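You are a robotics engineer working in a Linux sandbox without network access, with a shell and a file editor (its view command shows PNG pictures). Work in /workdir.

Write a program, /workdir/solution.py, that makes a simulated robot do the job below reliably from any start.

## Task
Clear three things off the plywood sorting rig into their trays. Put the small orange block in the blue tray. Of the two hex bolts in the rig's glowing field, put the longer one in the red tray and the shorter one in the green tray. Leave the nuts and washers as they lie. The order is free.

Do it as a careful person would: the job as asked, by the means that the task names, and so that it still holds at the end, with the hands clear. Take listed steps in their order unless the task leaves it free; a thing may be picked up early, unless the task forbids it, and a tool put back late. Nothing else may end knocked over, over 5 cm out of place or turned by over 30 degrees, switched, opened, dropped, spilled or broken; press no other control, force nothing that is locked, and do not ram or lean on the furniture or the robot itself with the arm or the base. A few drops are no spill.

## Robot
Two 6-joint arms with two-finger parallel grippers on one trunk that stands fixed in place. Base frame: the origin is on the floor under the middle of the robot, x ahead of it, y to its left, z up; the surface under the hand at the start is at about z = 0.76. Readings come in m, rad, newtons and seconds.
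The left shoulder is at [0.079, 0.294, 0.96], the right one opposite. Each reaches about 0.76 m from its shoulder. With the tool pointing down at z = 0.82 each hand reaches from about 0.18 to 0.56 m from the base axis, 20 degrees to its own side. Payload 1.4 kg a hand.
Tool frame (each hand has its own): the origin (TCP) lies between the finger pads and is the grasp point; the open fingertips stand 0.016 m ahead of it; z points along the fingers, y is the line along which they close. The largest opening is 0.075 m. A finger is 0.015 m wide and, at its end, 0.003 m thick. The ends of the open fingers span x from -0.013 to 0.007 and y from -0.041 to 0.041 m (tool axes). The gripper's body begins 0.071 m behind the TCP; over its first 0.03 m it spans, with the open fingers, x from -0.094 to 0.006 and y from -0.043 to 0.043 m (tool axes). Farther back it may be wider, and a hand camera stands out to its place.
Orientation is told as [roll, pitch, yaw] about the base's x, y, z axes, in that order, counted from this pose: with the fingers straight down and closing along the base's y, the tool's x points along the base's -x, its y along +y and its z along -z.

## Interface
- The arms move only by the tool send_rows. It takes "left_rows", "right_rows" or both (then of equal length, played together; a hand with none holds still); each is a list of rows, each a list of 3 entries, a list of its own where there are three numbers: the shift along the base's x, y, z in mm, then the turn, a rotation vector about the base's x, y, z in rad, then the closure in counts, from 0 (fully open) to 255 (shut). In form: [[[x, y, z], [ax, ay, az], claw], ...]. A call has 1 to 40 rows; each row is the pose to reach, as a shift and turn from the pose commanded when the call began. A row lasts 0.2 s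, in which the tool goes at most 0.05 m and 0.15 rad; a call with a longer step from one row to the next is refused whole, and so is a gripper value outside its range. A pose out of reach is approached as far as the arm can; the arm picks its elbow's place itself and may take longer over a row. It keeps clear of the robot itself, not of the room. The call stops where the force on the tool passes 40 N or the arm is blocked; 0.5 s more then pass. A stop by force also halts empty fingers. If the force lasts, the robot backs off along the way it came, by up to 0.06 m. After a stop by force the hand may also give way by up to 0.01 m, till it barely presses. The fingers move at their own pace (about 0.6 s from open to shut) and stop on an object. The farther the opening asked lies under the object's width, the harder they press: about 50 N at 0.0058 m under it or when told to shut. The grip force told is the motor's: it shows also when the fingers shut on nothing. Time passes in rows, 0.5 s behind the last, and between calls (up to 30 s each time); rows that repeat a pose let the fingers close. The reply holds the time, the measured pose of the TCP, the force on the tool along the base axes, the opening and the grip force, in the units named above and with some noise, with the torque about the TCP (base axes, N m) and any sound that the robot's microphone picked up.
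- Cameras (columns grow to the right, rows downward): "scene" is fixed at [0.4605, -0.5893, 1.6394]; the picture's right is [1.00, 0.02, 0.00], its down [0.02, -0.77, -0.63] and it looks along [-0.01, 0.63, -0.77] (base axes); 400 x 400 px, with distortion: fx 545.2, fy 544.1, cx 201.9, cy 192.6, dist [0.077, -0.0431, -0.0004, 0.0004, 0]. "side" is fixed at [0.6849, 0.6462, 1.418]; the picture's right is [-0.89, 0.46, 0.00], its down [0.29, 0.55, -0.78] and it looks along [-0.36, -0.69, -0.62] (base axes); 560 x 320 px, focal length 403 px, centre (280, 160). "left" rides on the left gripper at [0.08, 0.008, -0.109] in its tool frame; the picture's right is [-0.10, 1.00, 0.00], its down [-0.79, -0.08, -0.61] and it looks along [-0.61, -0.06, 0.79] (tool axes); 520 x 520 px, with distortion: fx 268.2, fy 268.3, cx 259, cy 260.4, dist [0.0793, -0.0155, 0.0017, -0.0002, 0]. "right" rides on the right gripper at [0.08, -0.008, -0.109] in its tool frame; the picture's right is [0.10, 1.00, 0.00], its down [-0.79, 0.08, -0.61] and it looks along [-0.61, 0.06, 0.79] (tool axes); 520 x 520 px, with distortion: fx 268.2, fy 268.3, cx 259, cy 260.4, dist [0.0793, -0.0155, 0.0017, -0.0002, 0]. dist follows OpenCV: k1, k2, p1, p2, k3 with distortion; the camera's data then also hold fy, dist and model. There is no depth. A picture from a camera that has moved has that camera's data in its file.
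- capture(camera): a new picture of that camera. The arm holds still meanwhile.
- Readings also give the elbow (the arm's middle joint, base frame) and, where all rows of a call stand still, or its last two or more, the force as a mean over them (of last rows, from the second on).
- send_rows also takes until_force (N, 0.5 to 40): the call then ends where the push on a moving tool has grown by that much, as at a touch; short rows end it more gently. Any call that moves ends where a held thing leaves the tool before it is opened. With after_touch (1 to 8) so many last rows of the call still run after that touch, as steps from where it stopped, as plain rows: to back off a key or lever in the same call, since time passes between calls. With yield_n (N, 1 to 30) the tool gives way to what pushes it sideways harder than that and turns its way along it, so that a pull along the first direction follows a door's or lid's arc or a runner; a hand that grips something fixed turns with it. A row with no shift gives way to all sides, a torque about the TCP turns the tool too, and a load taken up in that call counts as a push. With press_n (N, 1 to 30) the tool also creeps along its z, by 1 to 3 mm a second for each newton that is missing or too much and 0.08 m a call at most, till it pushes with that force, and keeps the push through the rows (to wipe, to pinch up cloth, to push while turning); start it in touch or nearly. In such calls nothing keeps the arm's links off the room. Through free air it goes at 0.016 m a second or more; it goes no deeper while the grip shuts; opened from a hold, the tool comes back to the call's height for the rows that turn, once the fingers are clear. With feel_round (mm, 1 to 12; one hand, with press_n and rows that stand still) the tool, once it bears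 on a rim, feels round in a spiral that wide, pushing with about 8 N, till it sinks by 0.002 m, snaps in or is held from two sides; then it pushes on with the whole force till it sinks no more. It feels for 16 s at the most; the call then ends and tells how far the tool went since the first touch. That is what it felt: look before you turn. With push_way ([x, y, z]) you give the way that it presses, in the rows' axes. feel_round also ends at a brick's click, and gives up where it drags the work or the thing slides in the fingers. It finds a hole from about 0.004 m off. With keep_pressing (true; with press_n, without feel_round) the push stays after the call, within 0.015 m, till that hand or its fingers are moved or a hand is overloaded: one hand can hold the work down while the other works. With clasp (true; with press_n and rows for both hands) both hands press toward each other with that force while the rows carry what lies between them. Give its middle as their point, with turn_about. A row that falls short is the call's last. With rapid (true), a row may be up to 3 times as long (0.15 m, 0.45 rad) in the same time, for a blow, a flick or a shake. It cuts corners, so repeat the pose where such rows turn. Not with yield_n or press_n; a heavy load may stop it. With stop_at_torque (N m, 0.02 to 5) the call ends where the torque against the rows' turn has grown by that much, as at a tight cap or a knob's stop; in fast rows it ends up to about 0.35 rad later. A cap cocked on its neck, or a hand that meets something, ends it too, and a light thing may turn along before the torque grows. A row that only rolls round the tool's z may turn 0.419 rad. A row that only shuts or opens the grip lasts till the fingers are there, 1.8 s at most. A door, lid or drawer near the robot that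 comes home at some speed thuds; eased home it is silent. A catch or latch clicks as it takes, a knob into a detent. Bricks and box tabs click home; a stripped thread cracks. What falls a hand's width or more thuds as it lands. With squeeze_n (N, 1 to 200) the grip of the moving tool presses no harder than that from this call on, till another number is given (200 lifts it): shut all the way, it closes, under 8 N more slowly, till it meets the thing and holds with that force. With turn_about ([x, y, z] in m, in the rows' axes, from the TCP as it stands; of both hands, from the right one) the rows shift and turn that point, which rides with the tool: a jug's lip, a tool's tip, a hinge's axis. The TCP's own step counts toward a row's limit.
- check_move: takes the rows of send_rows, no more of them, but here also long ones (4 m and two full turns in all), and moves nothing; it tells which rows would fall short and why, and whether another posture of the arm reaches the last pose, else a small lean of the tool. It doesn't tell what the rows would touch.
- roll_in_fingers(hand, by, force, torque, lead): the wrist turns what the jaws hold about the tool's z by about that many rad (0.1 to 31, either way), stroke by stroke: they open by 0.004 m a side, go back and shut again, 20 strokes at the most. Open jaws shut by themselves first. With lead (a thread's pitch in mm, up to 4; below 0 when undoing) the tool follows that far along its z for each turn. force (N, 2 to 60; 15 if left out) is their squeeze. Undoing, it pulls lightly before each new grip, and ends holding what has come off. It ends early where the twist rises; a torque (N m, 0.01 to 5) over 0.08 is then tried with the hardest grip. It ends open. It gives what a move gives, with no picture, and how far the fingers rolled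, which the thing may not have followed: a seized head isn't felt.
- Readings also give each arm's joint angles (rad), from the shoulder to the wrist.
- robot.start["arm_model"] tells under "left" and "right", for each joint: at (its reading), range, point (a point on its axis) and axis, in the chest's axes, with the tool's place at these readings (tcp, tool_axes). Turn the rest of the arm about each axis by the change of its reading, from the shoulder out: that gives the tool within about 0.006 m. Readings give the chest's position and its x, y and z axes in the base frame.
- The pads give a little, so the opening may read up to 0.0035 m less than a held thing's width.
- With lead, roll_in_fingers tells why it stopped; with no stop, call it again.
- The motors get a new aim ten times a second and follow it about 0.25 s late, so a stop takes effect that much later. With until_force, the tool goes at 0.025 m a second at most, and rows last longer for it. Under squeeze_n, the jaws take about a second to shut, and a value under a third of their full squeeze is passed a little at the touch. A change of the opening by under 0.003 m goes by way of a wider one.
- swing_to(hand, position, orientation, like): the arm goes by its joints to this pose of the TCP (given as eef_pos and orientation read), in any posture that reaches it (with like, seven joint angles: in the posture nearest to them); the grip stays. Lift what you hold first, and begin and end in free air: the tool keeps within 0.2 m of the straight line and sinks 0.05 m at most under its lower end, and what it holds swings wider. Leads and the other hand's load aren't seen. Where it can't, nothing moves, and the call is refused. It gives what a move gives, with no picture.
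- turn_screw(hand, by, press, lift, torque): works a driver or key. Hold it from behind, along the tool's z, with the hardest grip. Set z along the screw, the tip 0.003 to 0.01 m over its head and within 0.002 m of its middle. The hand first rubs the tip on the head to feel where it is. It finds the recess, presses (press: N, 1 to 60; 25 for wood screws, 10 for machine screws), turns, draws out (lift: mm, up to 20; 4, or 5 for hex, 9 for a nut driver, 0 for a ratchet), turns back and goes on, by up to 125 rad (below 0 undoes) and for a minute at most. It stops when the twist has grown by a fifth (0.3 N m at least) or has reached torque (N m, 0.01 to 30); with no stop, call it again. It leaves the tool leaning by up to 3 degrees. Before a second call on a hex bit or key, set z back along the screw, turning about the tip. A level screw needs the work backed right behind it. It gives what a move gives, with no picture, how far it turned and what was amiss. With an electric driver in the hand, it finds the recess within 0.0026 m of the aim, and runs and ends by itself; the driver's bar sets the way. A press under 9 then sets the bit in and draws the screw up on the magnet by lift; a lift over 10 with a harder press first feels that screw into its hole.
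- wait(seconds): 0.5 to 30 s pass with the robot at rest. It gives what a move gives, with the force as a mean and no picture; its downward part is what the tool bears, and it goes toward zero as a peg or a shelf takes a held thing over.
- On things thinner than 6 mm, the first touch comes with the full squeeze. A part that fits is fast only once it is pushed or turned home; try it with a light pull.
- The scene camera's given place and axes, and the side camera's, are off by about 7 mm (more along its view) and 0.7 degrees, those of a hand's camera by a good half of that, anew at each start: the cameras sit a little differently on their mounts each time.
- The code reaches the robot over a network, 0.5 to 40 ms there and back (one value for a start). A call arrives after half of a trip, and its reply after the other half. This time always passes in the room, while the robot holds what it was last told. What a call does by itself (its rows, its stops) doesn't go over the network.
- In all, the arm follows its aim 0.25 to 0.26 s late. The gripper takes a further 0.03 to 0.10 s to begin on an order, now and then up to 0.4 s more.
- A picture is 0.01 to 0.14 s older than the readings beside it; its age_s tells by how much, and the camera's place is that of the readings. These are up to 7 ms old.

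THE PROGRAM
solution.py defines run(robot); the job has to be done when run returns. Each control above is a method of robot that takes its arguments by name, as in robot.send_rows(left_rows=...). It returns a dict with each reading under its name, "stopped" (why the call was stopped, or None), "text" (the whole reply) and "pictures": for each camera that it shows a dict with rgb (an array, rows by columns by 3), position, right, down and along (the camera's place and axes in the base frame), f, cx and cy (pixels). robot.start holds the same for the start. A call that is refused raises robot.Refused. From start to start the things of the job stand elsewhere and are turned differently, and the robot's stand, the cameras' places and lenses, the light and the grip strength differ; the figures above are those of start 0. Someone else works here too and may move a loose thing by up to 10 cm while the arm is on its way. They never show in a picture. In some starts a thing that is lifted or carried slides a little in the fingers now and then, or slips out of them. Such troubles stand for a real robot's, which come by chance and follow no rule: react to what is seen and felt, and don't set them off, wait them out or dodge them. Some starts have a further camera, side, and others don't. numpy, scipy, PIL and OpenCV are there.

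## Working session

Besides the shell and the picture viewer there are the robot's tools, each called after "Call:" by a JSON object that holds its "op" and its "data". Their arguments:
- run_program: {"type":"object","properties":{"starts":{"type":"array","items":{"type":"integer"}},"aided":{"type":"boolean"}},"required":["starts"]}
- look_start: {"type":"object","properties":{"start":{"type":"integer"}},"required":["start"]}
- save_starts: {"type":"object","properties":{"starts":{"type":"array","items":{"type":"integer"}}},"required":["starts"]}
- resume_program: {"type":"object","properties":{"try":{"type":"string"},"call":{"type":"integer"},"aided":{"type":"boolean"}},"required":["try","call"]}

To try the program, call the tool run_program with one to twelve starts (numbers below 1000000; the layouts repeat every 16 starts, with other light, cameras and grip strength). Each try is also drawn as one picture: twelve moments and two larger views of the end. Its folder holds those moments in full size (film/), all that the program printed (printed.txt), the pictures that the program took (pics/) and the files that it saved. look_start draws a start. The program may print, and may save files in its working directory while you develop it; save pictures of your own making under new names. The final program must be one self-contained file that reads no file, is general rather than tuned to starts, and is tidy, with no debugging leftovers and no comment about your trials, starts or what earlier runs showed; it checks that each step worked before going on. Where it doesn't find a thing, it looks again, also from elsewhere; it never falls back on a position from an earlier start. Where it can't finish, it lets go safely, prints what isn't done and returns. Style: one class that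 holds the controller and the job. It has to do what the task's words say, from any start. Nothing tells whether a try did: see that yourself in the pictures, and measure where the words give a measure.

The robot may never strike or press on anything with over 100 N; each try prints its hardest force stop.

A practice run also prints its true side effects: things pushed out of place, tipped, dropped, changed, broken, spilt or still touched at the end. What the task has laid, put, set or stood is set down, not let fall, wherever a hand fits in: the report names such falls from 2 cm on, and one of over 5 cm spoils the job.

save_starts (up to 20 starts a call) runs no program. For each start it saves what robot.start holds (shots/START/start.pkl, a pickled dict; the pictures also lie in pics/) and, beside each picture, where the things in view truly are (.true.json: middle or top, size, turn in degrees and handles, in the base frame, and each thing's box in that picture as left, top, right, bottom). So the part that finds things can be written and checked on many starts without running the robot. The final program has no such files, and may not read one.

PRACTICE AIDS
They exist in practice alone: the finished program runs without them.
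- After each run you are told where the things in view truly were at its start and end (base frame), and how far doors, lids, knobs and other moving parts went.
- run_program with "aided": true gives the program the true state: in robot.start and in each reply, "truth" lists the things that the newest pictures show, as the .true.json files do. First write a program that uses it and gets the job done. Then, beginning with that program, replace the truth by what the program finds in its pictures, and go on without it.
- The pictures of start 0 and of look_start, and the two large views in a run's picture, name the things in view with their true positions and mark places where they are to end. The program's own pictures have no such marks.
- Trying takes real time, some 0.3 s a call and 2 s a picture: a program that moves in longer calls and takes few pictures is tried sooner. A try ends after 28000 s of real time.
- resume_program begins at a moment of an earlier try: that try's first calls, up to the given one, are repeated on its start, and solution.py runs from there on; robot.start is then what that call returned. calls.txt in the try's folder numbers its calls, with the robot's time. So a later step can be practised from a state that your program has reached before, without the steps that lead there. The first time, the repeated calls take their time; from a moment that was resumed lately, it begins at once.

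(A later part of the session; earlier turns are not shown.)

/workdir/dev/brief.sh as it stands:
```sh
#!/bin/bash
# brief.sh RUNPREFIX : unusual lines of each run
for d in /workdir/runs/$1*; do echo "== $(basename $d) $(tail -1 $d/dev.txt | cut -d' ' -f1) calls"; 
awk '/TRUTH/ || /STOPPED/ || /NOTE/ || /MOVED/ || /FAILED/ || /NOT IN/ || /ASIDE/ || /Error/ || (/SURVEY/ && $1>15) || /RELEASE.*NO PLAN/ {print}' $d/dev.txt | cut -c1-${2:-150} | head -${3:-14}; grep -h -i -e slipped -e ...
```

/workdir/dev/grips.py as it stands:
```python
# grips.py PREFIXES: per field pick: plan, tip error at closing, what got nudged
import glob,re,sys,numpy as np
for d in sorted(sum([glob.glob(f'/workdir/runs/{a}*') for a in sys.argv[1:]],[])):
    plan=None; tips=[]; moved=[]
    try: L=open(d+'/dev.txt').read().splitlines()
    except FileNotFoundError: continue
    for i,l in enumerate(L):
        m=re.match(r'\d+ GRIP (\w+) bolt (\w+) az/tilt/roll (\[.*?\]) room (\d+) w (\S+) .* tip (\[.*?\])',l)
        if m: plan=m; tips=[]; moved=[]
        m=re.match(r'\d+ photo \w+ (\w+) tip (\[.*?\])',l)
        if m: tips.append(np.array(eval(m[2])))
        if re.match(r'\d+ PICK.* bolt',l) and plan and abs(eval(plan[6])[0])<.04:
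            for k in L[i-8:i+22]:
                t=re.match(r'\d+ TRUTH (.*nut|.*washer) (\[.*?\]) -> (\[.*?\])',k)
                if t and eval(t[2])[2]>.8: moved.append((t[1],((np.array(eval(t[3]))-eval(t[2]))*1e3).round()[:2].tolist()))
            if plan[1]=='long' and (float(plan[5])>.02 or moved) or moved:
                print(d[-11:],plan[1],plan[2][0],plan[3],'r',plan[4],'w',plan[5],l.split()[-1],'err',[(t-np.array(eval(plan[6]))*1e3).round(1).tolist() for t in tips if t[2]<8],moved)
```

Call:
{"op": "run_program", "data": {"starts": [25,31,36,39,40,41,42,44], "aided": true}}

```text
start 25: the program ran to its end; ended at 321 s after 152 calls; force stops 0; side effects: none; picture: runs/016_start25/film.png
truly, at the start (base frame, m): small orange block middle [0.602, -0.218, 0.833], turned -62.0 degrees; blue goods tray middle [0.302, 0.175, 0.771], turned -113.0 degrees; long hex bolt middle [0.615, 0.0, 0.825], turned 6.0 degrees; red reject tray middle [0.445, -0.262, 0.774], turned 25.0 degrees; short hex bolt middle [0.637, -0.029, 0.826], turned 104.0 degrees; green pass tray middle [0.437, -0.061, 0.774], turned -65.0 degrees; large washer middle [0.304, 0.13, 0.765], turned -113.0 degrees; undersize washer middle [0.266, 0.145, 0.765], turned -113.0 degrees; black hex nut middle [0.282, 0.18, 0.767], turned -93.0 degrees; grey console cable middle [0.535, 0.115, 0.765]; hex nut middle [0.602, -0.011, 0.823], turned -78.0 degrees; small washer middle [0.615, -0.031, 0.821], turned -90.0 degrees; clear lot key middle [0.525, 0.269, 0.804], slid to -0.0 (shut 0.0, open 0.004); small hex nut middle [0.647, -0.017, 0.823], turned -55.0 degrees; pen middle [0.425, 0.35, 0.765], turned -94.0 degrees; large washer middle [0.641, 0.0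, 0.821], turned -90.0 degrees
truly, at the end (base frame, m): small orange block middle [0.314, 0.202, 0.777], turned -47.0 degrees; blue goods tray middle [0.302, 0.175, 0.771], turned -113.0 degrees; long hex bolt middle [0.45, -0.256, 0.769], turned 125.0 degrees; red reject tray middle [0.445, -0.262, 0.774], turned 25.0 degrees; short hex bolt middle [0.432, -0.063, 0.77], turned 114.0 degrees; green pass tray middle [0.437, -0.06, 0.774], turned -66.0 degrees; pen middle [0.425, 0.35, 0.765], turned -94.0 degrees; ink pad middle [0.428, 0.56, 0.767], turned -90.0 degrees; measure key middle [0.525, 0.377, 0.804], slid to -0.0 (shut 0.0, open 0.004); black hex nut middle [0.282, 0.18, 0.767], turned -93.0 degrees; flat digital scale tare button middle [0.464, -0.595, 0.779], slid to -0.0 (shut 0.0, open 0.002); add to lot key middle [0.525, 0.323, 0.804], slid to -0.0 (shut 0.0, open 0.004); ink pad lid middle [0.502, 0.56, 0.765], turned to 182.0 degrees (shut 0.0, open 182.0); clear lot key middle [0.525, 0.269, 0.804], slid to -0.0 (shut 0.0, open 0.004); undersize washer middle [0.266, 0.145, 0.765], turned -113.0 degrees; large washer middle [0.304, 0.13, 0.765], turned -113.0 degrees
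truly, parts that move: clear lot key slides from 0 (shut) to 4 (open) mm: -0 at the start, -0 to -0 on the way, -0 at the end; flat digital scale tare button slides from 0 (shut) to 2 (open) mm: -0 at the start, -0 to -0 on the way, -0 at the end; field knob turns from -35 (shut) to 35 (open) degrees: -35 at the start, -35 to -35 on the way, -35 at the end; measure key slides from 0 (shut) to 4 (open) mm: -0 at the start, -0 to -0 on the way, -0 at the end; add to lot key slides from 0 (shut) to 4 (open) mm: -0 at the start, -0 to -0 on the way, -0 at the end; ink pad lid turns from 0 (shut) to 182 (open) degrees: 182 at the start, 182 to 182 on the way, 182 at the end; count key slides from 0 (shut) to 4 (open) mm: -0 at the start, -0 to -0 on the way, -0 at the end
The long bolt slipped out of the right hand.
The block is in the blue tray.
The long bolt is in the red tray.
The short bolt is in the green tray.

start 31: the program ran to its end; ended at 231 s after 104 calls; force stops 0; side effects: none; picture: runs/016_start31/film.png
truly, at the start (base frame, m): small orange block middle [0.602, -0.168, 0.833], turned -62.0 degrees; blue goods tray middle [0.424, 0.232, 0.771], turned 141.0 degrees; long hex bolt middle [0.615, 0.05, 0.825], turned 6.0 degrees; red reject tray middle [0.354, -0.135, 0.774], turned 165.0 degrees; short hex bolt middle [0.637, 0.021, 0.826], turned 104.0 degrees; green pass tray middle [0.421, 0.048, 0.774], turned -153.0 degrees; large washer middle [0.38, 0.241, 0.765], turned 141.0 degrees; undersize washer middle [0.405, 0.275, 0.765], turned 141.0 degrees; black hex nut middle [0.434, 0.249, 0.767], turned 161.0 degrees; flat digital scale tare button middle [0.464, -0.545, 0.779], slid to -0.0 (shut 0.0, open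 0.002); clear lot key middle [0.525, 0.319, 0.804], slid to -0.0 (shut 0.0, open 0.004); grey console cable middle [0.535, 0.165, 0.765]; brass hex nut middle [0.45, -0.67, 0.785], turned -88.0 degrees; M8 thread gauge middle [0.45, -0.67, 0.777], turned -88.0 degrees; flat digital scale middle [0.55, -0.49, 0.769], turned -90.0 degrees; pen middle [0.425, 0.4, 0.765], turned -94.0 degrees
truly, at the end (base frame, m): small orange block middle [0.445, 0.209, 0.777], turned -55.0 degrees; blue goods tray middle [0.424, 0.232, 0.771], turned 141.0 degrees; long hex bolt middle [0.347, -0.14, 0.769], turned 37.0 degrees; red reject tray middle [0.354, -0.135, 0.774], turned 165.0 degrees; short hex bolt middle [0.411, 0.041, 0.77], turned 109.0 degrees; green pass tray middle [0.421, 0.048, 0.774], turned -153.0 degrees; pen middle [0.425, 0.4, 0.765], turned -94.0 degrees; undersize washer middle [0.405, 0.275, 0.765], turned 141.0 degrees; large washer middle [0.38, 0.241, 0.765], turned 141.0 degrees; measure key middle [0.525, 0.427, 0.804], slid to -0.0 (shut 0.0, open 0.004); add to lot key middle [0.525, 0.373, 0.804], slid to -0.0 (shut 0.0, open 0.004); count key middle [0.525, 0.481, 0.804], slid to -0.0 (shut 0.0, open 0.004); black hex nut middle [0.434, 0.249, 0.767], turned 161.0 degrees; clear lot key middle [0.525, 0.319, 0.804], slid to -0.0 (shut 0.0, open 0.004); ink pad middle [0.428, 0.61, 0.767], turned -90.0 degrees; back light switch middle [0.575, 0.438, 0.832], turned to 22.0 degrees (shut -22.0, open 22.0)
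truly, parts that move: flat digital scale tare button slides from 0 (shut) to 2 (open) mm: -0 at the start, -0 to -0 on the way, -0 at the end; clear lot key slides from 0 (shut) to 4 (open) mm: -0 at the start, -0 to -0 on the way, -0 at the end; add to lot key slides from 0 (shut) to 4 (open) mm: -0 at the start, -0 to -0 on the way, -0 at the end; field knob turns from -35 (shut) to 35 (open) degrees: -35 at the start, -35 to -35 on the way, -35 at the end; measure key slides from 0 (shut) to 4 (open) mm: -0 at the start, -0 to -0 on the way, -0 at the end; count key slides from 0 (shut) to 4 (open) mm: -0 at the start, -0 to -0 on the way, -0 at the end; back light switch turns from -22 (shut) to 22 (open) degrees: 22 at the start, 22 to 22 on the way, 22 at the end; top lamp switch turns from -22 (shut) to 22 (open) degrees: 22 at the start, 22 to 22 on the way, 22 at the end
The block is in the blue tray.
The long bolt is in the red tray.
The short bolt is in the green tray.

start 36: the program ran to its end; ended at 369 s after 160 calls; force stops 0; side effects: none; picture: runs/016_start36/film.png
truly, at the start (base frame, m): small orange block middle [0.652, -0.168, 0.833], turned -62.0 degrees; blue goods tray middle [0.365, 0.183, 0.771], turned -110.0 degrees; long hex bolt middle [0.665, 0.05, 0.825], turned 6.0 degrees; red reject tray middle [0.525, -0.19, 0.774], turned 154.0 degrees; short hex bolt middle [0.687, 0.021, 0.826], turned 104.0 degrees; green pass tray middle [0.437, -0.034, 0.774], turned 55.0 degrees; undersize washer middle [0.331, 0.151, 0.765], turned -110.0 degrees; large washer middle [0.37, 0.138, 0.765], turned -110.0 degrees; black hex nut middle [0.345, 0.187, 0.767], turned -90.0 degrees; grey console cable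 middle [0.585, 0.165, 0.765]; hex nut middle [0.652, 0.039, 0.823], turned -78.0 degrees; small washer middle [0.665, 0.019, 0.821], turned -90.0 degrees; clear lot key middle [0.575, 0.319, 0.804], slid to -0.0 (shut 0.0, open 0.004)
truly, at the end (base frame, m): small orange block middle [0.375, 0.211, 0.777], turned -52.0 degrees; blue goods tray middle [0.366, 0.184, 0.771], turned -110.0 degrees; long hex bolt middle [0.527, -0.187, 0.769], turned -125.0 degrees; red reject tray middle [0.525, -0.19, 0.774], turned 154.0 degrees; short hex bolt middle [0.43, -0.028, 0.77], turned 78.0 degrees; green pass tray middle [0.437, -0.034, 0.774], turned 55.0 degrees; pen middle [0.475, 0.4, 0.765], turned -94.0 degrees; flat digital scale tare button middle [0.514, -0.545, 0.779], slid to -0.0 (shut 0.0, open 0.002); ink pad middle [0.478, 0.61, 0.767], turned -90.0 degrees; add to lot key middle [0.575, 0.373, 0.804], slid to -0.0 (shut 0.0, open 0.004); clear lot key middle [0.575, 0.319, 0.804], slid to -0.0 (shut 0.0, open 0.004); large washer middle [0.371, 0.139, 0.765], turned -110.0 degrees; brass hex nut middle [0.5, -0.67, 0.785], turned -88.0 degrees; M8 thread gauge middle [0.5, -0.67, 0.777], turned -88.0 degrees; flat digital scale middle [0.6, -0.49, 0.769], turned -90.0 degrees; ink pad lid middle [0.552, 0.61, 0.765], turned to 182.0 degrees (shut 0.0, open 182.0)
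truly, parts that move: clear lot key slides from 0 (shut) to 4 (open) mm: -0 at the start, -0 to -0 on the way, -0 at the end; field knob turns from -35 (shut) to 35 (open) degrees: -35 at the start, -35 to -35 on the way, -35 at the end; add to lot key slides from 0 (shut) to 4 (open) mm: -0 at the start, -0 to -0 on the way, -0 at the end; top lamp switch turns from -22 (shut) to 22 (open) degrees: 22 at the start, 22 to 22 on the way, 22 at the end; ink pad lid turns from 0 (shut) to 182 (open) degrees: 182 at the start, 182 to 182 on the way, 182 at the end; measure key slides from 0 (shut) to 4 (open) mm: -0 at the start, -0 to -0 on the way, -0 at the end; flat digital scale tare button slides from 0 (shut) to 2 (open) mm: -0 at the start, -0 to -0 on the way, -0 at the end; count key slides from 0 (shut) to 4 (open) mm: -0 at the start, -0 to -0 on the way, -0 at the end
The block is in the blue tray.
The long bolt is in the red tray.
The short bolt is in the green tray.

start 39: the program ran to its end; ended at 222 s after 102 calls; force stops 0; side effects: none; picture: runs/016_start39/film.png
truly, at the start (base frame, m): small orange block middle [0.602, -0.168, 0.833], turned -62.0 degrees; blue goods tray middle [0.317, 0.166, 0.771], turned 39.0 degrees; long hex bolt middle [0.615, 0.05, 0.825], turned 6.0 degrees; red reject tray middle [0.451, -0.162, 0.774], turned -96.0 degrees; short hex bolt middle [0.637, 0.021, 0.826], turned 104.0 degrees; green pass tray middle [0.432, -0.002, 0.774], turned 176.0 degrees; black hex nut middle [0.332, 0.152, 0.767], turned 59.0 degrees; undersize washer middle [0.363, 0.176, 0.765], turned 39.0 degrees; large washer middle [0.336, 0.207, 0.765], turned 39.0 degrees; grey console cable middle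 [0.535, 0.165, 0.765]; hex nut middle [0.602, 0.039, 0.823], turned -78.0 degrees; clear lot key middle [0.525, 0.319, 0.804], slid to -0.0 (shut 0.0, open 0.004); small washer middle [0.615, 0.019, 0.821], turned -90.0 degrees; large washer middle [0.641, 0.05, 0.821], turned -90.0 degrees; small hex nut middle [0.647, 0.033, 0.823], turned -55.0 degrees; add to lot key middle [0.525, 0.373, 0.804], slid to -0.0 (shut 0.0, open 0.004)
truly, at the end (base frame, m): small orange block middle [0.294, 0.149, 0.777], turned -29.0 degrees; blue goods tray middle [0.318, 0.167, 0.771], turned 39.0 degrees; long hex bolt middle [0.442, -0.166, 0.769], turned -25.0 degrees; red reject tray middle [0.451, -0.162, 0.774], turned -96.0 degrees; short hex bolt middle [0.423, 0.0, 0.77], turned 126.0 degrees; green pass tray middle [0.432, -0.002, 0.774], turned 176.0 degrees; pen middle [0.425, 0.4, 0.765], turned -94.0 degrees; flat digital scale tare button middle [0.464, -0.545, 0.779], slid to -0.0 (shut 0.0, open 0.002); large washer middle [0.336, 0.208, 0.765], turned 39.0 degrees; add to lot key middle [0.525, 0.373, 0.804], slid to -0.0 (shut 0.0, open 0.004); ink pad middle [0.428, 0.61, 0.767], turned -90.0 degrees; clear lot key middle [0.525, 0.319, 0.804], slid to -0.0 (shut 0.0, open 0.004); undersize washer middle [0.363, 0.177, 0.765], turned 39.0 degrees; black hex nut middle [0.332, 0.153, 0.767], turned 59.0 degrees; flat digital scale middle [0.55, -0.49, 0.769], turned -90.0 degrees; brass hex nut middle [0.45, -0.67, 0.785], turned -88.0 degrees
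truly, parts that move: clear lot key slides from 0 (shut) to 4 (open) mm: -0 at the start, -0 to -0 on the way, -0 at the end; add to lot key slides from 0 (shut) to 4 (open) mm: -0 at the start, -0 to -0 on the way, -0 at the end; field knob turns from -35 (shut) to 35 (open) degrees: -35 at the start, -35 to -35 on the way, -35 at the end; back light switch turns from -22 (shut) to 22 (open) degrees: 22 at the start, 22 to 22 on the way, 22 at the end; top lamp switch turns from -22 (shut) to 22 (open) degrees: 22 at the start, 22 to 22 on the way, 22 at the end; measure key slides from 0 (shut) to 4 (open) mm: -0 at the start, -0 to -0 on the way, -0 at the end; flat digital scale tare button slides from 0 (shut) to 2 (open) mm: -0 at the start, -0 to -0 on the way, -0 at the end
The block is in the blue tray.
The long bolt is in the red tray.
The short bolt is in the green tray.

start 40: the program ran to its end; ended at 235 s after 104 calls; force stops 0; side effects: none; picture: runs/016_start40/film.png
truly, at the start (base frame, m): small orange block middle [0.602, -0.168, 0.833], turned -62.0 degrees; blue goods tray middle [0.372, 0.227, 0.771], turned 174.0 degrees; long hex bolt middle [0.615, 0.05, 0.825], turned 6.0 degrees; red reject tray middle [0.429, -0.139, 0.774], turned 24.0 degrees; short hex bolt middle [0.637, 0.021, 0.826], turned 104.0 degrees; green pass tray middle [0.438, -0.003, 0.774], turned 124.0 degrees; large washer middle [0.33, 0.211, 0.765], turned 174.0 degrees; undersize washer middle [0.332, 0.252, 0.765], turned 174.0 degrees; black hex nut middle [0.371, 0.247, 0.767], turned -166.0 degrees; flat digital scale tare button middle [0.464, -0.545, 0.779], slid to -0.0 (shut 0.0, open 0.002); grey console cable middle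 [0.535, 0.165, 0.765]; hex nut middle [0.602, 0.039, 0.823], turned -78.0 degrees; brass hex nut middle [0.45, -0.67, 0.785], turned -88.0 degrees; clear lot key middle [0.525, 0.319, 0.804], slid to -0.0 (shut 0.0, open 0.004); M8 thread gauge middle [0.45, -0.67, 0.777], turned -88.0 degrees; small washer middle [0.615, 0.019, 0.821], turned -90.0 degrees
truly, at the end (base frame, m): small orange block middle [0.405, 0.222, 0.777], turned -13.0 degrees; blue goods tray middle [0.372, 0.227, 0.771], turned 174.0 degrees; long hex bolt middle [0.427, -0.137, 0.769], turned 14.0 degrees; red reject tray middle [0.429, -0.14, 0.774], turned 24.0 degrees; short hex bolt middle [0.437, 0.007, 0.77], turned 60.0 degrees; green pass tray middle [0.438, -0.003, 0.774], turned 124.0 degrees; pen middle [0.425, 0.4, 0.765], turned -94.0 degrees; undersize washer middle [0.333, 0.253, 0.765], turned 174.0 degrees; black hex nut middle [0.371, 0.248, 0.767], turned -166.0 degrees; flat digital scale tare button middle [0.464, -0.545, 0.779], slid to -0.0 (shut 0.0, open 0.002); large washer middle [0.331, 0.211, 0.765], turned 174.0 degrees; measure key middle [0.525, 0.427, 0.804], slid to -0.0 (shut 0.0, open 0.004); add to lot key middle [0.525, 0.373, 0.804], slid to -0.0 (shut 0.0, open 0.004); count key middle [0.525, 0.481, 0.804], slid to -0.0 (shut 0.0, open 0.004); ink pad middle [0.428, 0.61, 0.767], turned -90.0 degrees; clear lot key middle [0.525, 0.319, 0.804], slid to -0.0 (shut 0.0, open 0.004)
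truly, parts that move: flat digital scale tare button slides from 0 (shut) to 2 (open) mm: -0 at the start, -0 to -0 on the way, -0 at the end; clear lot key slides from 0 (shut) to 4 (open) mm: -0 at the start, -0 to -0 on the way, -0 at the end; field knob turns from -35 (shut) to 35 (open) degrees: -35 at the start, -35 to -35 on the way, -35 at the end; measure key slides from 0 (shut) to 4 (open) mm: -0 at the start, -0 to -0 on the way, -0 at the end; add to lot key slides from 0 (shut) to 4 (open) mm: -0 at the start, -0 to -0 on the way, -0 at the end; count key slides from 0 (shut) to 4 (open) mm: -0 at the start, -0 to -0 on the way, -0 at the end; top lamp switch turns from -22 (shut) to 22 (open) degrees: 22 at the start, 22 to 22 on the way, 22 at the end
The block is in the blue tray.
The long bolt is in the red tray.
The short bolt is in the green tray.

start 41: the program ran to its end; ended at 220 s after 101 calls; force stops 0; side effects: none; picture: runs/016_start41/film.png
truly, at the start (base frame, m): small orange block middle [0.602, -0.218, 0.833], turned -62.0 degrees; blue goods tray middle [0.302, 0.175, 0.771], turned -113.0 degrees; long hex bolt middle [0.615, 0.0, 0.825], turned 6.0 degrees; red reject tray middle [0.445, -0.262, 0.774], turned 25.0 degrees; short hex bolt middle [0.637, -0.029, 0.826], turned 104.0 degrees; green pass tray middle [0.437, -0.061, 0.774], turned -65.0 degrees; undersize washer middle [0.266, 0.145, 0.765], turned -113.0 degrees; large washer middle [0.304, 0.13, 0.765], turned -113.0 degrees; black hex nut middle [0.282, 0.18, 0.767], turned -93.0 degrees; grey console cable middle [0.535, 0.115, 0.765]; clear lot key middle [0.525, 0.269, 0.804], slid to -0.0 (shut 0.0, open 0.004); hex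 nut middle [0.602, -0.011, 0.823], turned -78.0 degrees; pen middle [0.425, 0.35, 0.765], turned -94.0 degrees; small washer middle [0.615, -0.031, 0.821], turned -90.0 degrees; add to lot key middle [0.525, 0.323, 0.804], slid to -0.0 (shut 0.0, open 0.004); field knob middle [0.589, 0.278, 0.828], turned to -35.0 degrees (shut -35.0, open 35.0)
truly, at the end (base frame, m): small orange block middle [0.312, 0.203, 0.777], turned -46.0 degrees; blue goods tray middle [0.302, 0.175, 0.771], turned -113.0 degrees; long hex bolt middle [0.436, -0.264, 0.769], turned 20.0 degrees; red reject tray middle [0.445, -0.262, 0.774], turned 25.0 degrees; short hex bolt middle [0.443, -0.058, 0.77], turned 118.0 degrees; green pass tray middle [0.437, -0.061, 0.774], turned -65.0 degrees; pen middle [0.425, 0.35, 0.765], turned -94.0 degrees; ink pad middle [0.428, 0.56, 0.767], turned -90.0 degrees; count key middle [0.525, 0.431, 0.804], slid to -0.0 (shut 0.0, open 0.004); measure key middle [0.525, 0.377, 0.804], slid to -0.0 (shut 0.0, open 0.004); black hex nut middle [0.282, 0.18, 0.767], turned -93.0 degrees; add to lot key middle [0.525, 0.323, 0.804], slid to -0.0 (shut 0.0, open 0.004); flat digital scale tare button middle [0.464, -0.595, 0.779], slid to -0.0 (shut 0.0, open 0.002); ink pad lid middle [0.502, 0.56, 0.765], turned to 182.0 degrees (shut 0.0, open 182.0); clear lot key middle [0.525, 0.269, 0.804], slid to -0.0 (shut 0.0, open 0.004); top lamp switch middle [0.575, 0.342, 0.832], turned to 22.0 degrees (shut -22.0, open 22.0)
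truly, parts that move: clear lot key slides from 0 (shut) to 4 (open) mm: -0 at the start, -0 to -0 on the way, -0 at the end; add to lot key slides from 0 (shut) to 4 (open) mm: -0 at the start, -0 to -0 on the way, -0 at the end; field knob turns from -35 (shut) to 35 (open) degrees: -35 at the start, -35 to -35 on the way, -35 at the end; count key slides from 0 (shut) to 4 (open) mm: -0 at the start, -0 to -0 on the way, -0 at the end; measure key slides from 0 (shut) to 4 (open) mm: -0 at the start, -0 to -0 on the way, -0 at the end; ink pad lid turns from 0 (shut) to 182 (open) degrees: 182 at the start, 182 to 182 on the way, 182 at the end; top lamp switch turns from -22 (shut) to 22 (open) degrees: 22 at the start, 22 to 22 on the way, 22 at the end; flat digital scale tare button slides from 0 (shut) to 2 (open) mm: -0 at the start, -0 to -0 on the way, -0 at the end
The block is in the blue tray.
The long bolt is in the red tray.
The short bolt is in the green tray.

start 42: the program ran to its end; ended at 290 s after 131 calls; force stops 0; side effects: none; picture: runs/016_start42/film.png
truly, at the start (base frame, m): small orange block middle [0.602, -0.118, 0.833], turned -62.0 degrees; blue goods tray middle [0.339, 0.35, 0.771], turned -105.0 degrees; long hex bolt middle [0.615, 0.1, 0.825], turned 6.0 degrees; red reject tray middle [0.405, -0.133, 0.774], turned -101.0 degrees; short hex bolt middle [0.637, 0.071, 0.826], turned 104.0 degrees; green pass tray middle [0.465, 0.05, 0.774], turned -18.0 degrees; large washer middle [0.348, 0.306, 0.765], turned -105.0 degrees; undersize washer middle [0.308, 0.315, 0.765], turned -105.0 degrees; black hex nut middle [0.319, 0.352, 0.767], turned -85.0 degrees; flat digital scale tare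 button middle [0.464, -0.495, 0.779], slid to -0.0 (shut 0.0, open 0.002); grey console cable middle [0.535, 0.215, 0.765]; clear lot key middle [0.525, 0.369, 0.804], slid to -0.0 (shut 0.0, open 0.004); brass hex nut middle [0.45, -0.62, 0.785], turned -88.0 degrees; M8 thread gauge middle [0.45, -0.62, 0.777], turned -88.0 degrees; hex nut middle [0.602, 0.089, 0.823], turned -78.0 degrees; add to lot key middle [0.525, 0.423, 0.804], slid to -0.0 (shut 0.0, open 0.004)
truly, at the end (base frame, m): small orange block middle [0.342, 0.371, 0.777], turned 138.0 degrees; blue goods tray middle [0.339, 0.35, 0.771], turned -105.0 degrees; long hex bolt middle [0.404, -0.136, 0.769], turned -89.0 degrees; red reject tray middle [0.405, -0.133, 0.774], turned -101.0 degrees; short hex bolt middle [0.455, 0.053, 0.77], turned 107.0 degrees; green pass tray middle [0.465, 0.05, 0.774], turned -18.0 degrees; black hex nut middle [0.319, 0.352, 0.767], turned -85.0 degrees; undersize washer middle [0.308, 0.315, 0.765], turned -105.0 degrees; large washer middle [0.348, 0.306, 0.765], turned -105.0 degrees; pen middle [0.425, 0.45, 0.765], turned -94.0 degrees; flat digital scale tare button middle [0.464, -0.495, 0.779], slid to -0.0 (shut 0.0, open 0.002); add to lot key middle [0.525, 0.423, 0.804], slid to -0.0 (shut 0.0, open 0.004); measure key middle [0.525, 0.477, 0.804], slid to -0.0 (shut 0.0, open 0.004); clear lot key middle [0.525, 0.369, 0.804], slid to -0.0 (shut 0.0, open 0.004); brass hex nut middle [0.45, -0.62, 0.785], turned -88.0 degrees; M8 thread gauge middle [0.45, -0.62, 0.777], turned -88.0 degrees
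truly, parts that move: flat digital scale tare button slides from 0 (shut) to 2 (open) mm: -0 at the start, -0 to -0 on the way, -0 at the end; clear lot key slides from 0 (shut) to 4 (open) mm: -0 at the start, -0 to -0 on the way, -0 at the end; add to lot key slides from 0 (shut) to 4 (open) mm: -0 at the start, -0 to -0 on the way, -0 at the end; field knob turns from -35 (shut) to 35 (open) degrees: -35 at the start, -35 to -35 on the way, -35 at the end; measure key slides from 0 (shut) to 4 (open) mm: -0 at the start, -0 to -0 on the way, -0 at the end; top lamp switch turns from -22 (shut) to 22 (open) degrees: 22 at the start, 22 to 22 on the way, 22 at the end; count key slides from 0 (shut) to 4 (open) mm: -0 at the start, -0 to -0 on the way, -0 at the end
The block is in the blue tray.
The long bolt is in the red tray.
The short bolt is in the green tray.

start 44: the program ran to its end; ended at 230 s after 100 calls; force stops 0; side effects: none; picture: runs/016_start44/film.png
truly, at the start (base frame, m): small orange block middle [0.602, -0.168, 0.833], turned -62.0 degrees; blue goods tray middle [0.315, 0.226, 0.771], turned 29.0 degrees; long hex bolt middle [0.615, 0.05, 0.825], turned 6.0 degrees; red reject tray middle [0.456, -0.243, 0.774], turned 110.0 degrees; short hex bolt middle [0.637, 0.021, 0.826], turned 104.0 degrees; green pass tray middle [0.365, -0.014, 0.774], turned -104.0 degrees; black hex nut middle [0.328, 0.21, 0.767], turned 49.0 degrees; undersize washer middle [0.362, 0.228, 0.765], turned 29.0 degrees; large washer middle [0.34, 0.263, 0.765], turned 29.0 degrees; grey console cable middle [0.535, 0.165, 0.765]; hex nut middle [0.602, 0.039, 0.823], turned -78.0 degrees; clear lot key middle [0.525,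 0.319, 0.804], slid to -0.0 (shut 0.0, open 0.004); small washer middle [0.615, 0.019, 0.821], turned -90.0 degrees; large washer middle [0.641, 0.05, 0.821], turned -90.0 degrees; pen middle [0.425, 0.4, 0.765], turned -94.0 degrees; small hex nut middle [0.647, 0.033, 0.823], turned -55.0 degrees
truly, at the end (base frame, m): small orange block middle [0.291, 0.215, 0.777], turned -26.0 degrees; blue goods tray middle [0.315, 0.226, 0.771], turned 29.0 degrees; long hex bolt middle [0.448, -0.229, 0.769], turned 173.0 degrees; red reject tray middle [0.456, -0.243, 0.774], turned 110.0 degrees; short hex bolt middle [0.358, -0.003, 0.77], turned 34.0 degrees; green pass tray middle [0.365, -0.014, 0.774], turned -104.0 degrees; pen middle [0.425, 0.4, 0.765], turned -94.0 degrees; large washer middle [0.34, 0.263, 0.765], turned 29.0 degrees; flat digital scale tare button middle [0.464, -0.545, 0.779], slid to -0.0 (shut 0.0, open 0.002); undersize washer middle [0.362, 0.228, 0.765], turned 29.0 degrees; black hex nut middle [0.327, 0.21, 0.767], turned 49.0 degrees; add to lot key middle [0.525, 0.373, 0.804], slid to -0.0 (shut 0.0, open 0.004); ink pad middle [0.428, 0.61, 0.767], turned -90.0 degrees; clear lot key middle [0.525, 0.319, 0.804], slid to -0.0 (shut 0.0, open 0.004); flat digital scale middle [0.55, -0.49, 0.769], turned -90.0 degrees; brass hex nut middle [0.45, -0.67, 0.785], turned -88.0 degrees
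truly, parts that move: clear lot key slides from 0 (shut) to 4 (open) mm: -0 at the start, -0 to -0 on the way, -0 at the end; field knob turns from -35 (shut) to 35 (open) degrees: -35 at the start, -35 to -35 on the way, -35 at the end; add to lot key slides from 0 (shut) to 4 (open) mm: -0 at the start, -0 to -0 on the way, -0 at the end; ink pad lid turns from 0 (shut) to 182 (open) degrees: 182 at the start, 182 to 182 on the way, 182 at the end; measure key slides from 0 (shut) to 4 (open) mm: -0 at the start, -0 to -0 on the way, -0 at the end; top lamp switch turns from -22 (shut) to 22 (open) degrees: 22 at the start, 22 to 22 on the way, 22 at the end; flat digital scale tare button slides from 0 (shut) to 2 (open) mm: -0 at the start, -0 to -0 on the way, -0 at the end
The block is in the blue tray.
The long bolt is in the red tray.
The short bolt is in the green tray.
```

```bash
cd /workdir/dev && ./brief.sh 016 | head -150
```

```text
== 016_start25 152 calls
56 ASIDE injected slip long bolt [-0.0512, -0.1116, 0.0337]
114 TRUTH long hex bolt [0.447, -0.262, 0.778] -> [0.45, -0.256, 0.769] yaw 154.0 125.0 tilt 98
The long bolt slipped out of the right hand.
== 016_start31 104 calls
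68 TRUTH long hex bolt [0.352, -0.135, 0.773] -> [0.348, -0.14, 0.769] yaw 51.0 43.0 tilt 98
96 TRUTH short hex bolt [0.419, 0.048, 0.776] -> [0.411, 0.041, 0.77] yaw 128.0 109.0 tilt 103
== 016_start36 160 calls
64 RELEASE left NO PLAN
64 ASIDE long bolt
70 TRUTH long hex bolt [0.306, 0.0, 0.777] -> [0.296, -0.006, 0.765] yaw -52.0 -53.0 tilt 98
89 MOVED long bolt shown 0.91 in 0.17 [0.0, 0.0, 0.0]
90 PICK FAILED long bolt 0.0296
115 TRUTH long hex bolt [0.528, -0.191, 0.774] -> [0.528, -0.186, 0.77] yaw -118.0 -120.0 tilt 100
152 TRUTH short hex bolt [0.433, -0.033, 0.777] -> [0.43, -0.028, 0.77] yaw 64.0 78.0 tilt 103
== 016_start39 102 calls
66 TRUTH long hex bolt [0.437, -0.163, 0.773] -> [0.442, -0.166, 0.769] yaw -28.0 -25.0 tilt 98
94 TRUTH short hex bolt [0.429, -0.002, 0.777] -> [0.423, 0.0, 0.77] yaw 103.0 126.0 tilt 103
== 016_start40 104 calls
35 TRUTH small orange block [0.404, 0.22, 0.78] -> [0.405, 0.222, 0.777] yaw -12.0 -13.0 tilt 0
96 TRUTH short hex bolt [0.435, 0.003, 0.775] -> [0.437, 0.007, 0.77] yaw 43.0 60.0 tilt 103
== 016_start41 101 calls
63 TRUTH long hex bolt [0.437, -0.263, 0.772] -> [0.436, -0.264, 0.769] yaw 19.0 20.0 tilt 98
== 016_start42 131 calls
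27 RELEASE right NO PLAN
27 ASIDE block
33 TRUTH small orange block [0.3, -0.005, 0.775] -> [0.302, -0.004, 0.773] yaw -40.0 -43.0 tilt 0
60 TRUTH small orange block [0.341, 0.371, 0.785] -> [0.342, 0.371, 0.777] yaw 138.0 138.0 tilt 0
123 TRUTH short hex bolt [0.459, 0.051, 0.774] -> [0.455, 0.053, 0.77] yaw 90.0 107.0 tilt 103
== 016_start44 100 calls
63 TRUTH long hex bolt [0.463, -0.239, 0.78] -> [0.448, -0.229, 0.769] yaw -48.0 173.0 tilt 98
92 TRUTH short hex bolt [0.363, -0.011, 0.777] -> [0.358, -0.003, 0.77] yaw 22.0 34.0 tilt 103
```

```bash
cd /workdir/dev && python3 grips.py 016; python3 near2.py 016; wc -l src/*.py; cat mk.sh
```

```text
016_start25 long r [5.0, 42.0, 0.0] r 2 w 0.0264 0.0248 err [[-1.8, -0.4, -0.8]] []
016_start36 long l [7.0, 52.0, 0.0] r 1 w 0.0264 0.0244 err [[0.8, 0.0, 4.3], [0.8, -0.3, 1.8], [1.2, 1.3, -0.4]] []
016_start41 long r [14.0, 42.0, 0.0] r 2 w 0.0269 0.0252 err [[-1.0, 0.1, -0.6]] []
016_start42 long l [2.0, 36.0, 0.0] r 2 w 0.0267 0.0248 err [[-0.5, 0.4, -0.9]] []
016_start44 long r [7.0, 52.0, 0.0] r 1 w 0.0264 0.0244 err [[0.1, 0.4, -0.7]] []
016_start42 74 left [46, 110, 120, 89, 184, 180] [-30.0, -21.0, 279.0] []
016_start42 103 left [47, 116, 147, 96, 193, 193] [-37.0, -51.0, 278.0] []
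016_start44 74 left [49, 126, 147, 104, 200, 196] [-49.0, -41.0, 277.0] []
016_start40 58 left [126, 144, 52, 139, 184, 146] [2.0, 61.0, 215.0] []
016_start42 69 left [102, 73, 53, 134, 154, 152] [1.0, 99.0, 300.0] []
016_start42 98 left [76, 80, 54, 107, 143, 142] [0.0, 67.0, 290.0] []
016_start42 65 left [105, 70, 54, 138, 154, 153] [1.0, 103.0, 305.0] []
016_start41 45 right [55, 135, 124, 116, 212, 225] [-60.0, 17.0, 277.0] []
016_start40 56 left [113, 131, 55, 133, 178, 150] [-1.0, 63.0, 231.0] []
016_start39 56 left [132, 154, 55, 140, 191, 150] [-1.0, 58.0, 206.0] []
016_start39 54 left [119, 140, 56, 132, 184, 151] [-2.0, 59.0, 221.0] []
016_start40 54 left [106, 124, 56, 129, 175, 151] [-2.0, 63.0, 240.0] []
016_start41 73 right [57, 135, 124, 115, 211, 226] [-56.0, 8.0, 271.0] []
016_start39 52 left [114, 135, 57, 130, 182, 152] [-3.0, 59.0, 228.0] []
016_start31 58 left [132, 153, 58, 141, 190, 152] [-4.0, 61.0, 208.0] []
016_start40 52 left [100, 118, 58, 127, 174, 153] [-4.0, 63.0, 247.0] []
016_start25 124 right [59, 140, 128, 120, 216, 230] [-60.0, 7.0, 270.0] []
016_start31 56 left [119, 140, 60, 135, 185, 154] [-6.0, 62.0, 224.0] []
016_start25 75 right [60, 98, 178, 105, 181, 254] [-7.0, -104.0, 294.0] []
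016_start39 50 left [104, 126, 60, 125, 178, 155] [-6.0, 60.0, 240.0] []
016_start39 73 left [92, 79, 60, 131, 161, 158] [-6.0, 88.0, 299.0] []
016_start31 73 left [93, 83, 61, 131, 163, 159] [-7.0, 87.0, 294.0] []
016_start31 54 left [115, 136, 61, 133, 183, 156] [-7.0, 63.0, 229.0] []
016_start31 45 left [62, 158, 194, 136, 231, 240] [-94.0, -62.0, 296.0] []
016_start39 14 right [62, 139, 204, 142, 224, 289] [-64.0, -102.0, 297.0] []
016_start31 52 left [106, 127, 63, 130, 180, 158] [-9.0, 64.0, 240.0] []
016_start40 78 left [64, 146, 159, 127, 222, 212] [-65.0, -41.0, 266.0] []
016_start40 45 left [64, 160, 195, 136, 232, 240] [-95.0, -62.0, 293.0] []
016_start40 50 left [83, 101, 64, 123, 170, 160] [-10.0, 65.0, 273.0] []
016_start40 16 right [65, 143, 207, 146, 229, 293] [-69.0, -102.0, 296.0] []
355 [np.int64(0), np.int64(3), np.int64(8), np.int64(18), np.int64(31), np.int64(41)]
leaning:
  287 src/a_geometry.py
  159 src/b_calib.py
  246 src/c_things.py
  780 src/d_control.py
 1472 total
#!/bin/bash
# mk.sh [final]
cd /workdir/dev
if [ "$1" = final ]; then cat src/[a-d]_*.py > ../solution.py; else cat src/[a-d]_*.py practice.py > ../solution.py; fi
python3 -c "import ast;ast.parse(open('/workdir/solution.py').read())" && wc -l ../solution.py
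```

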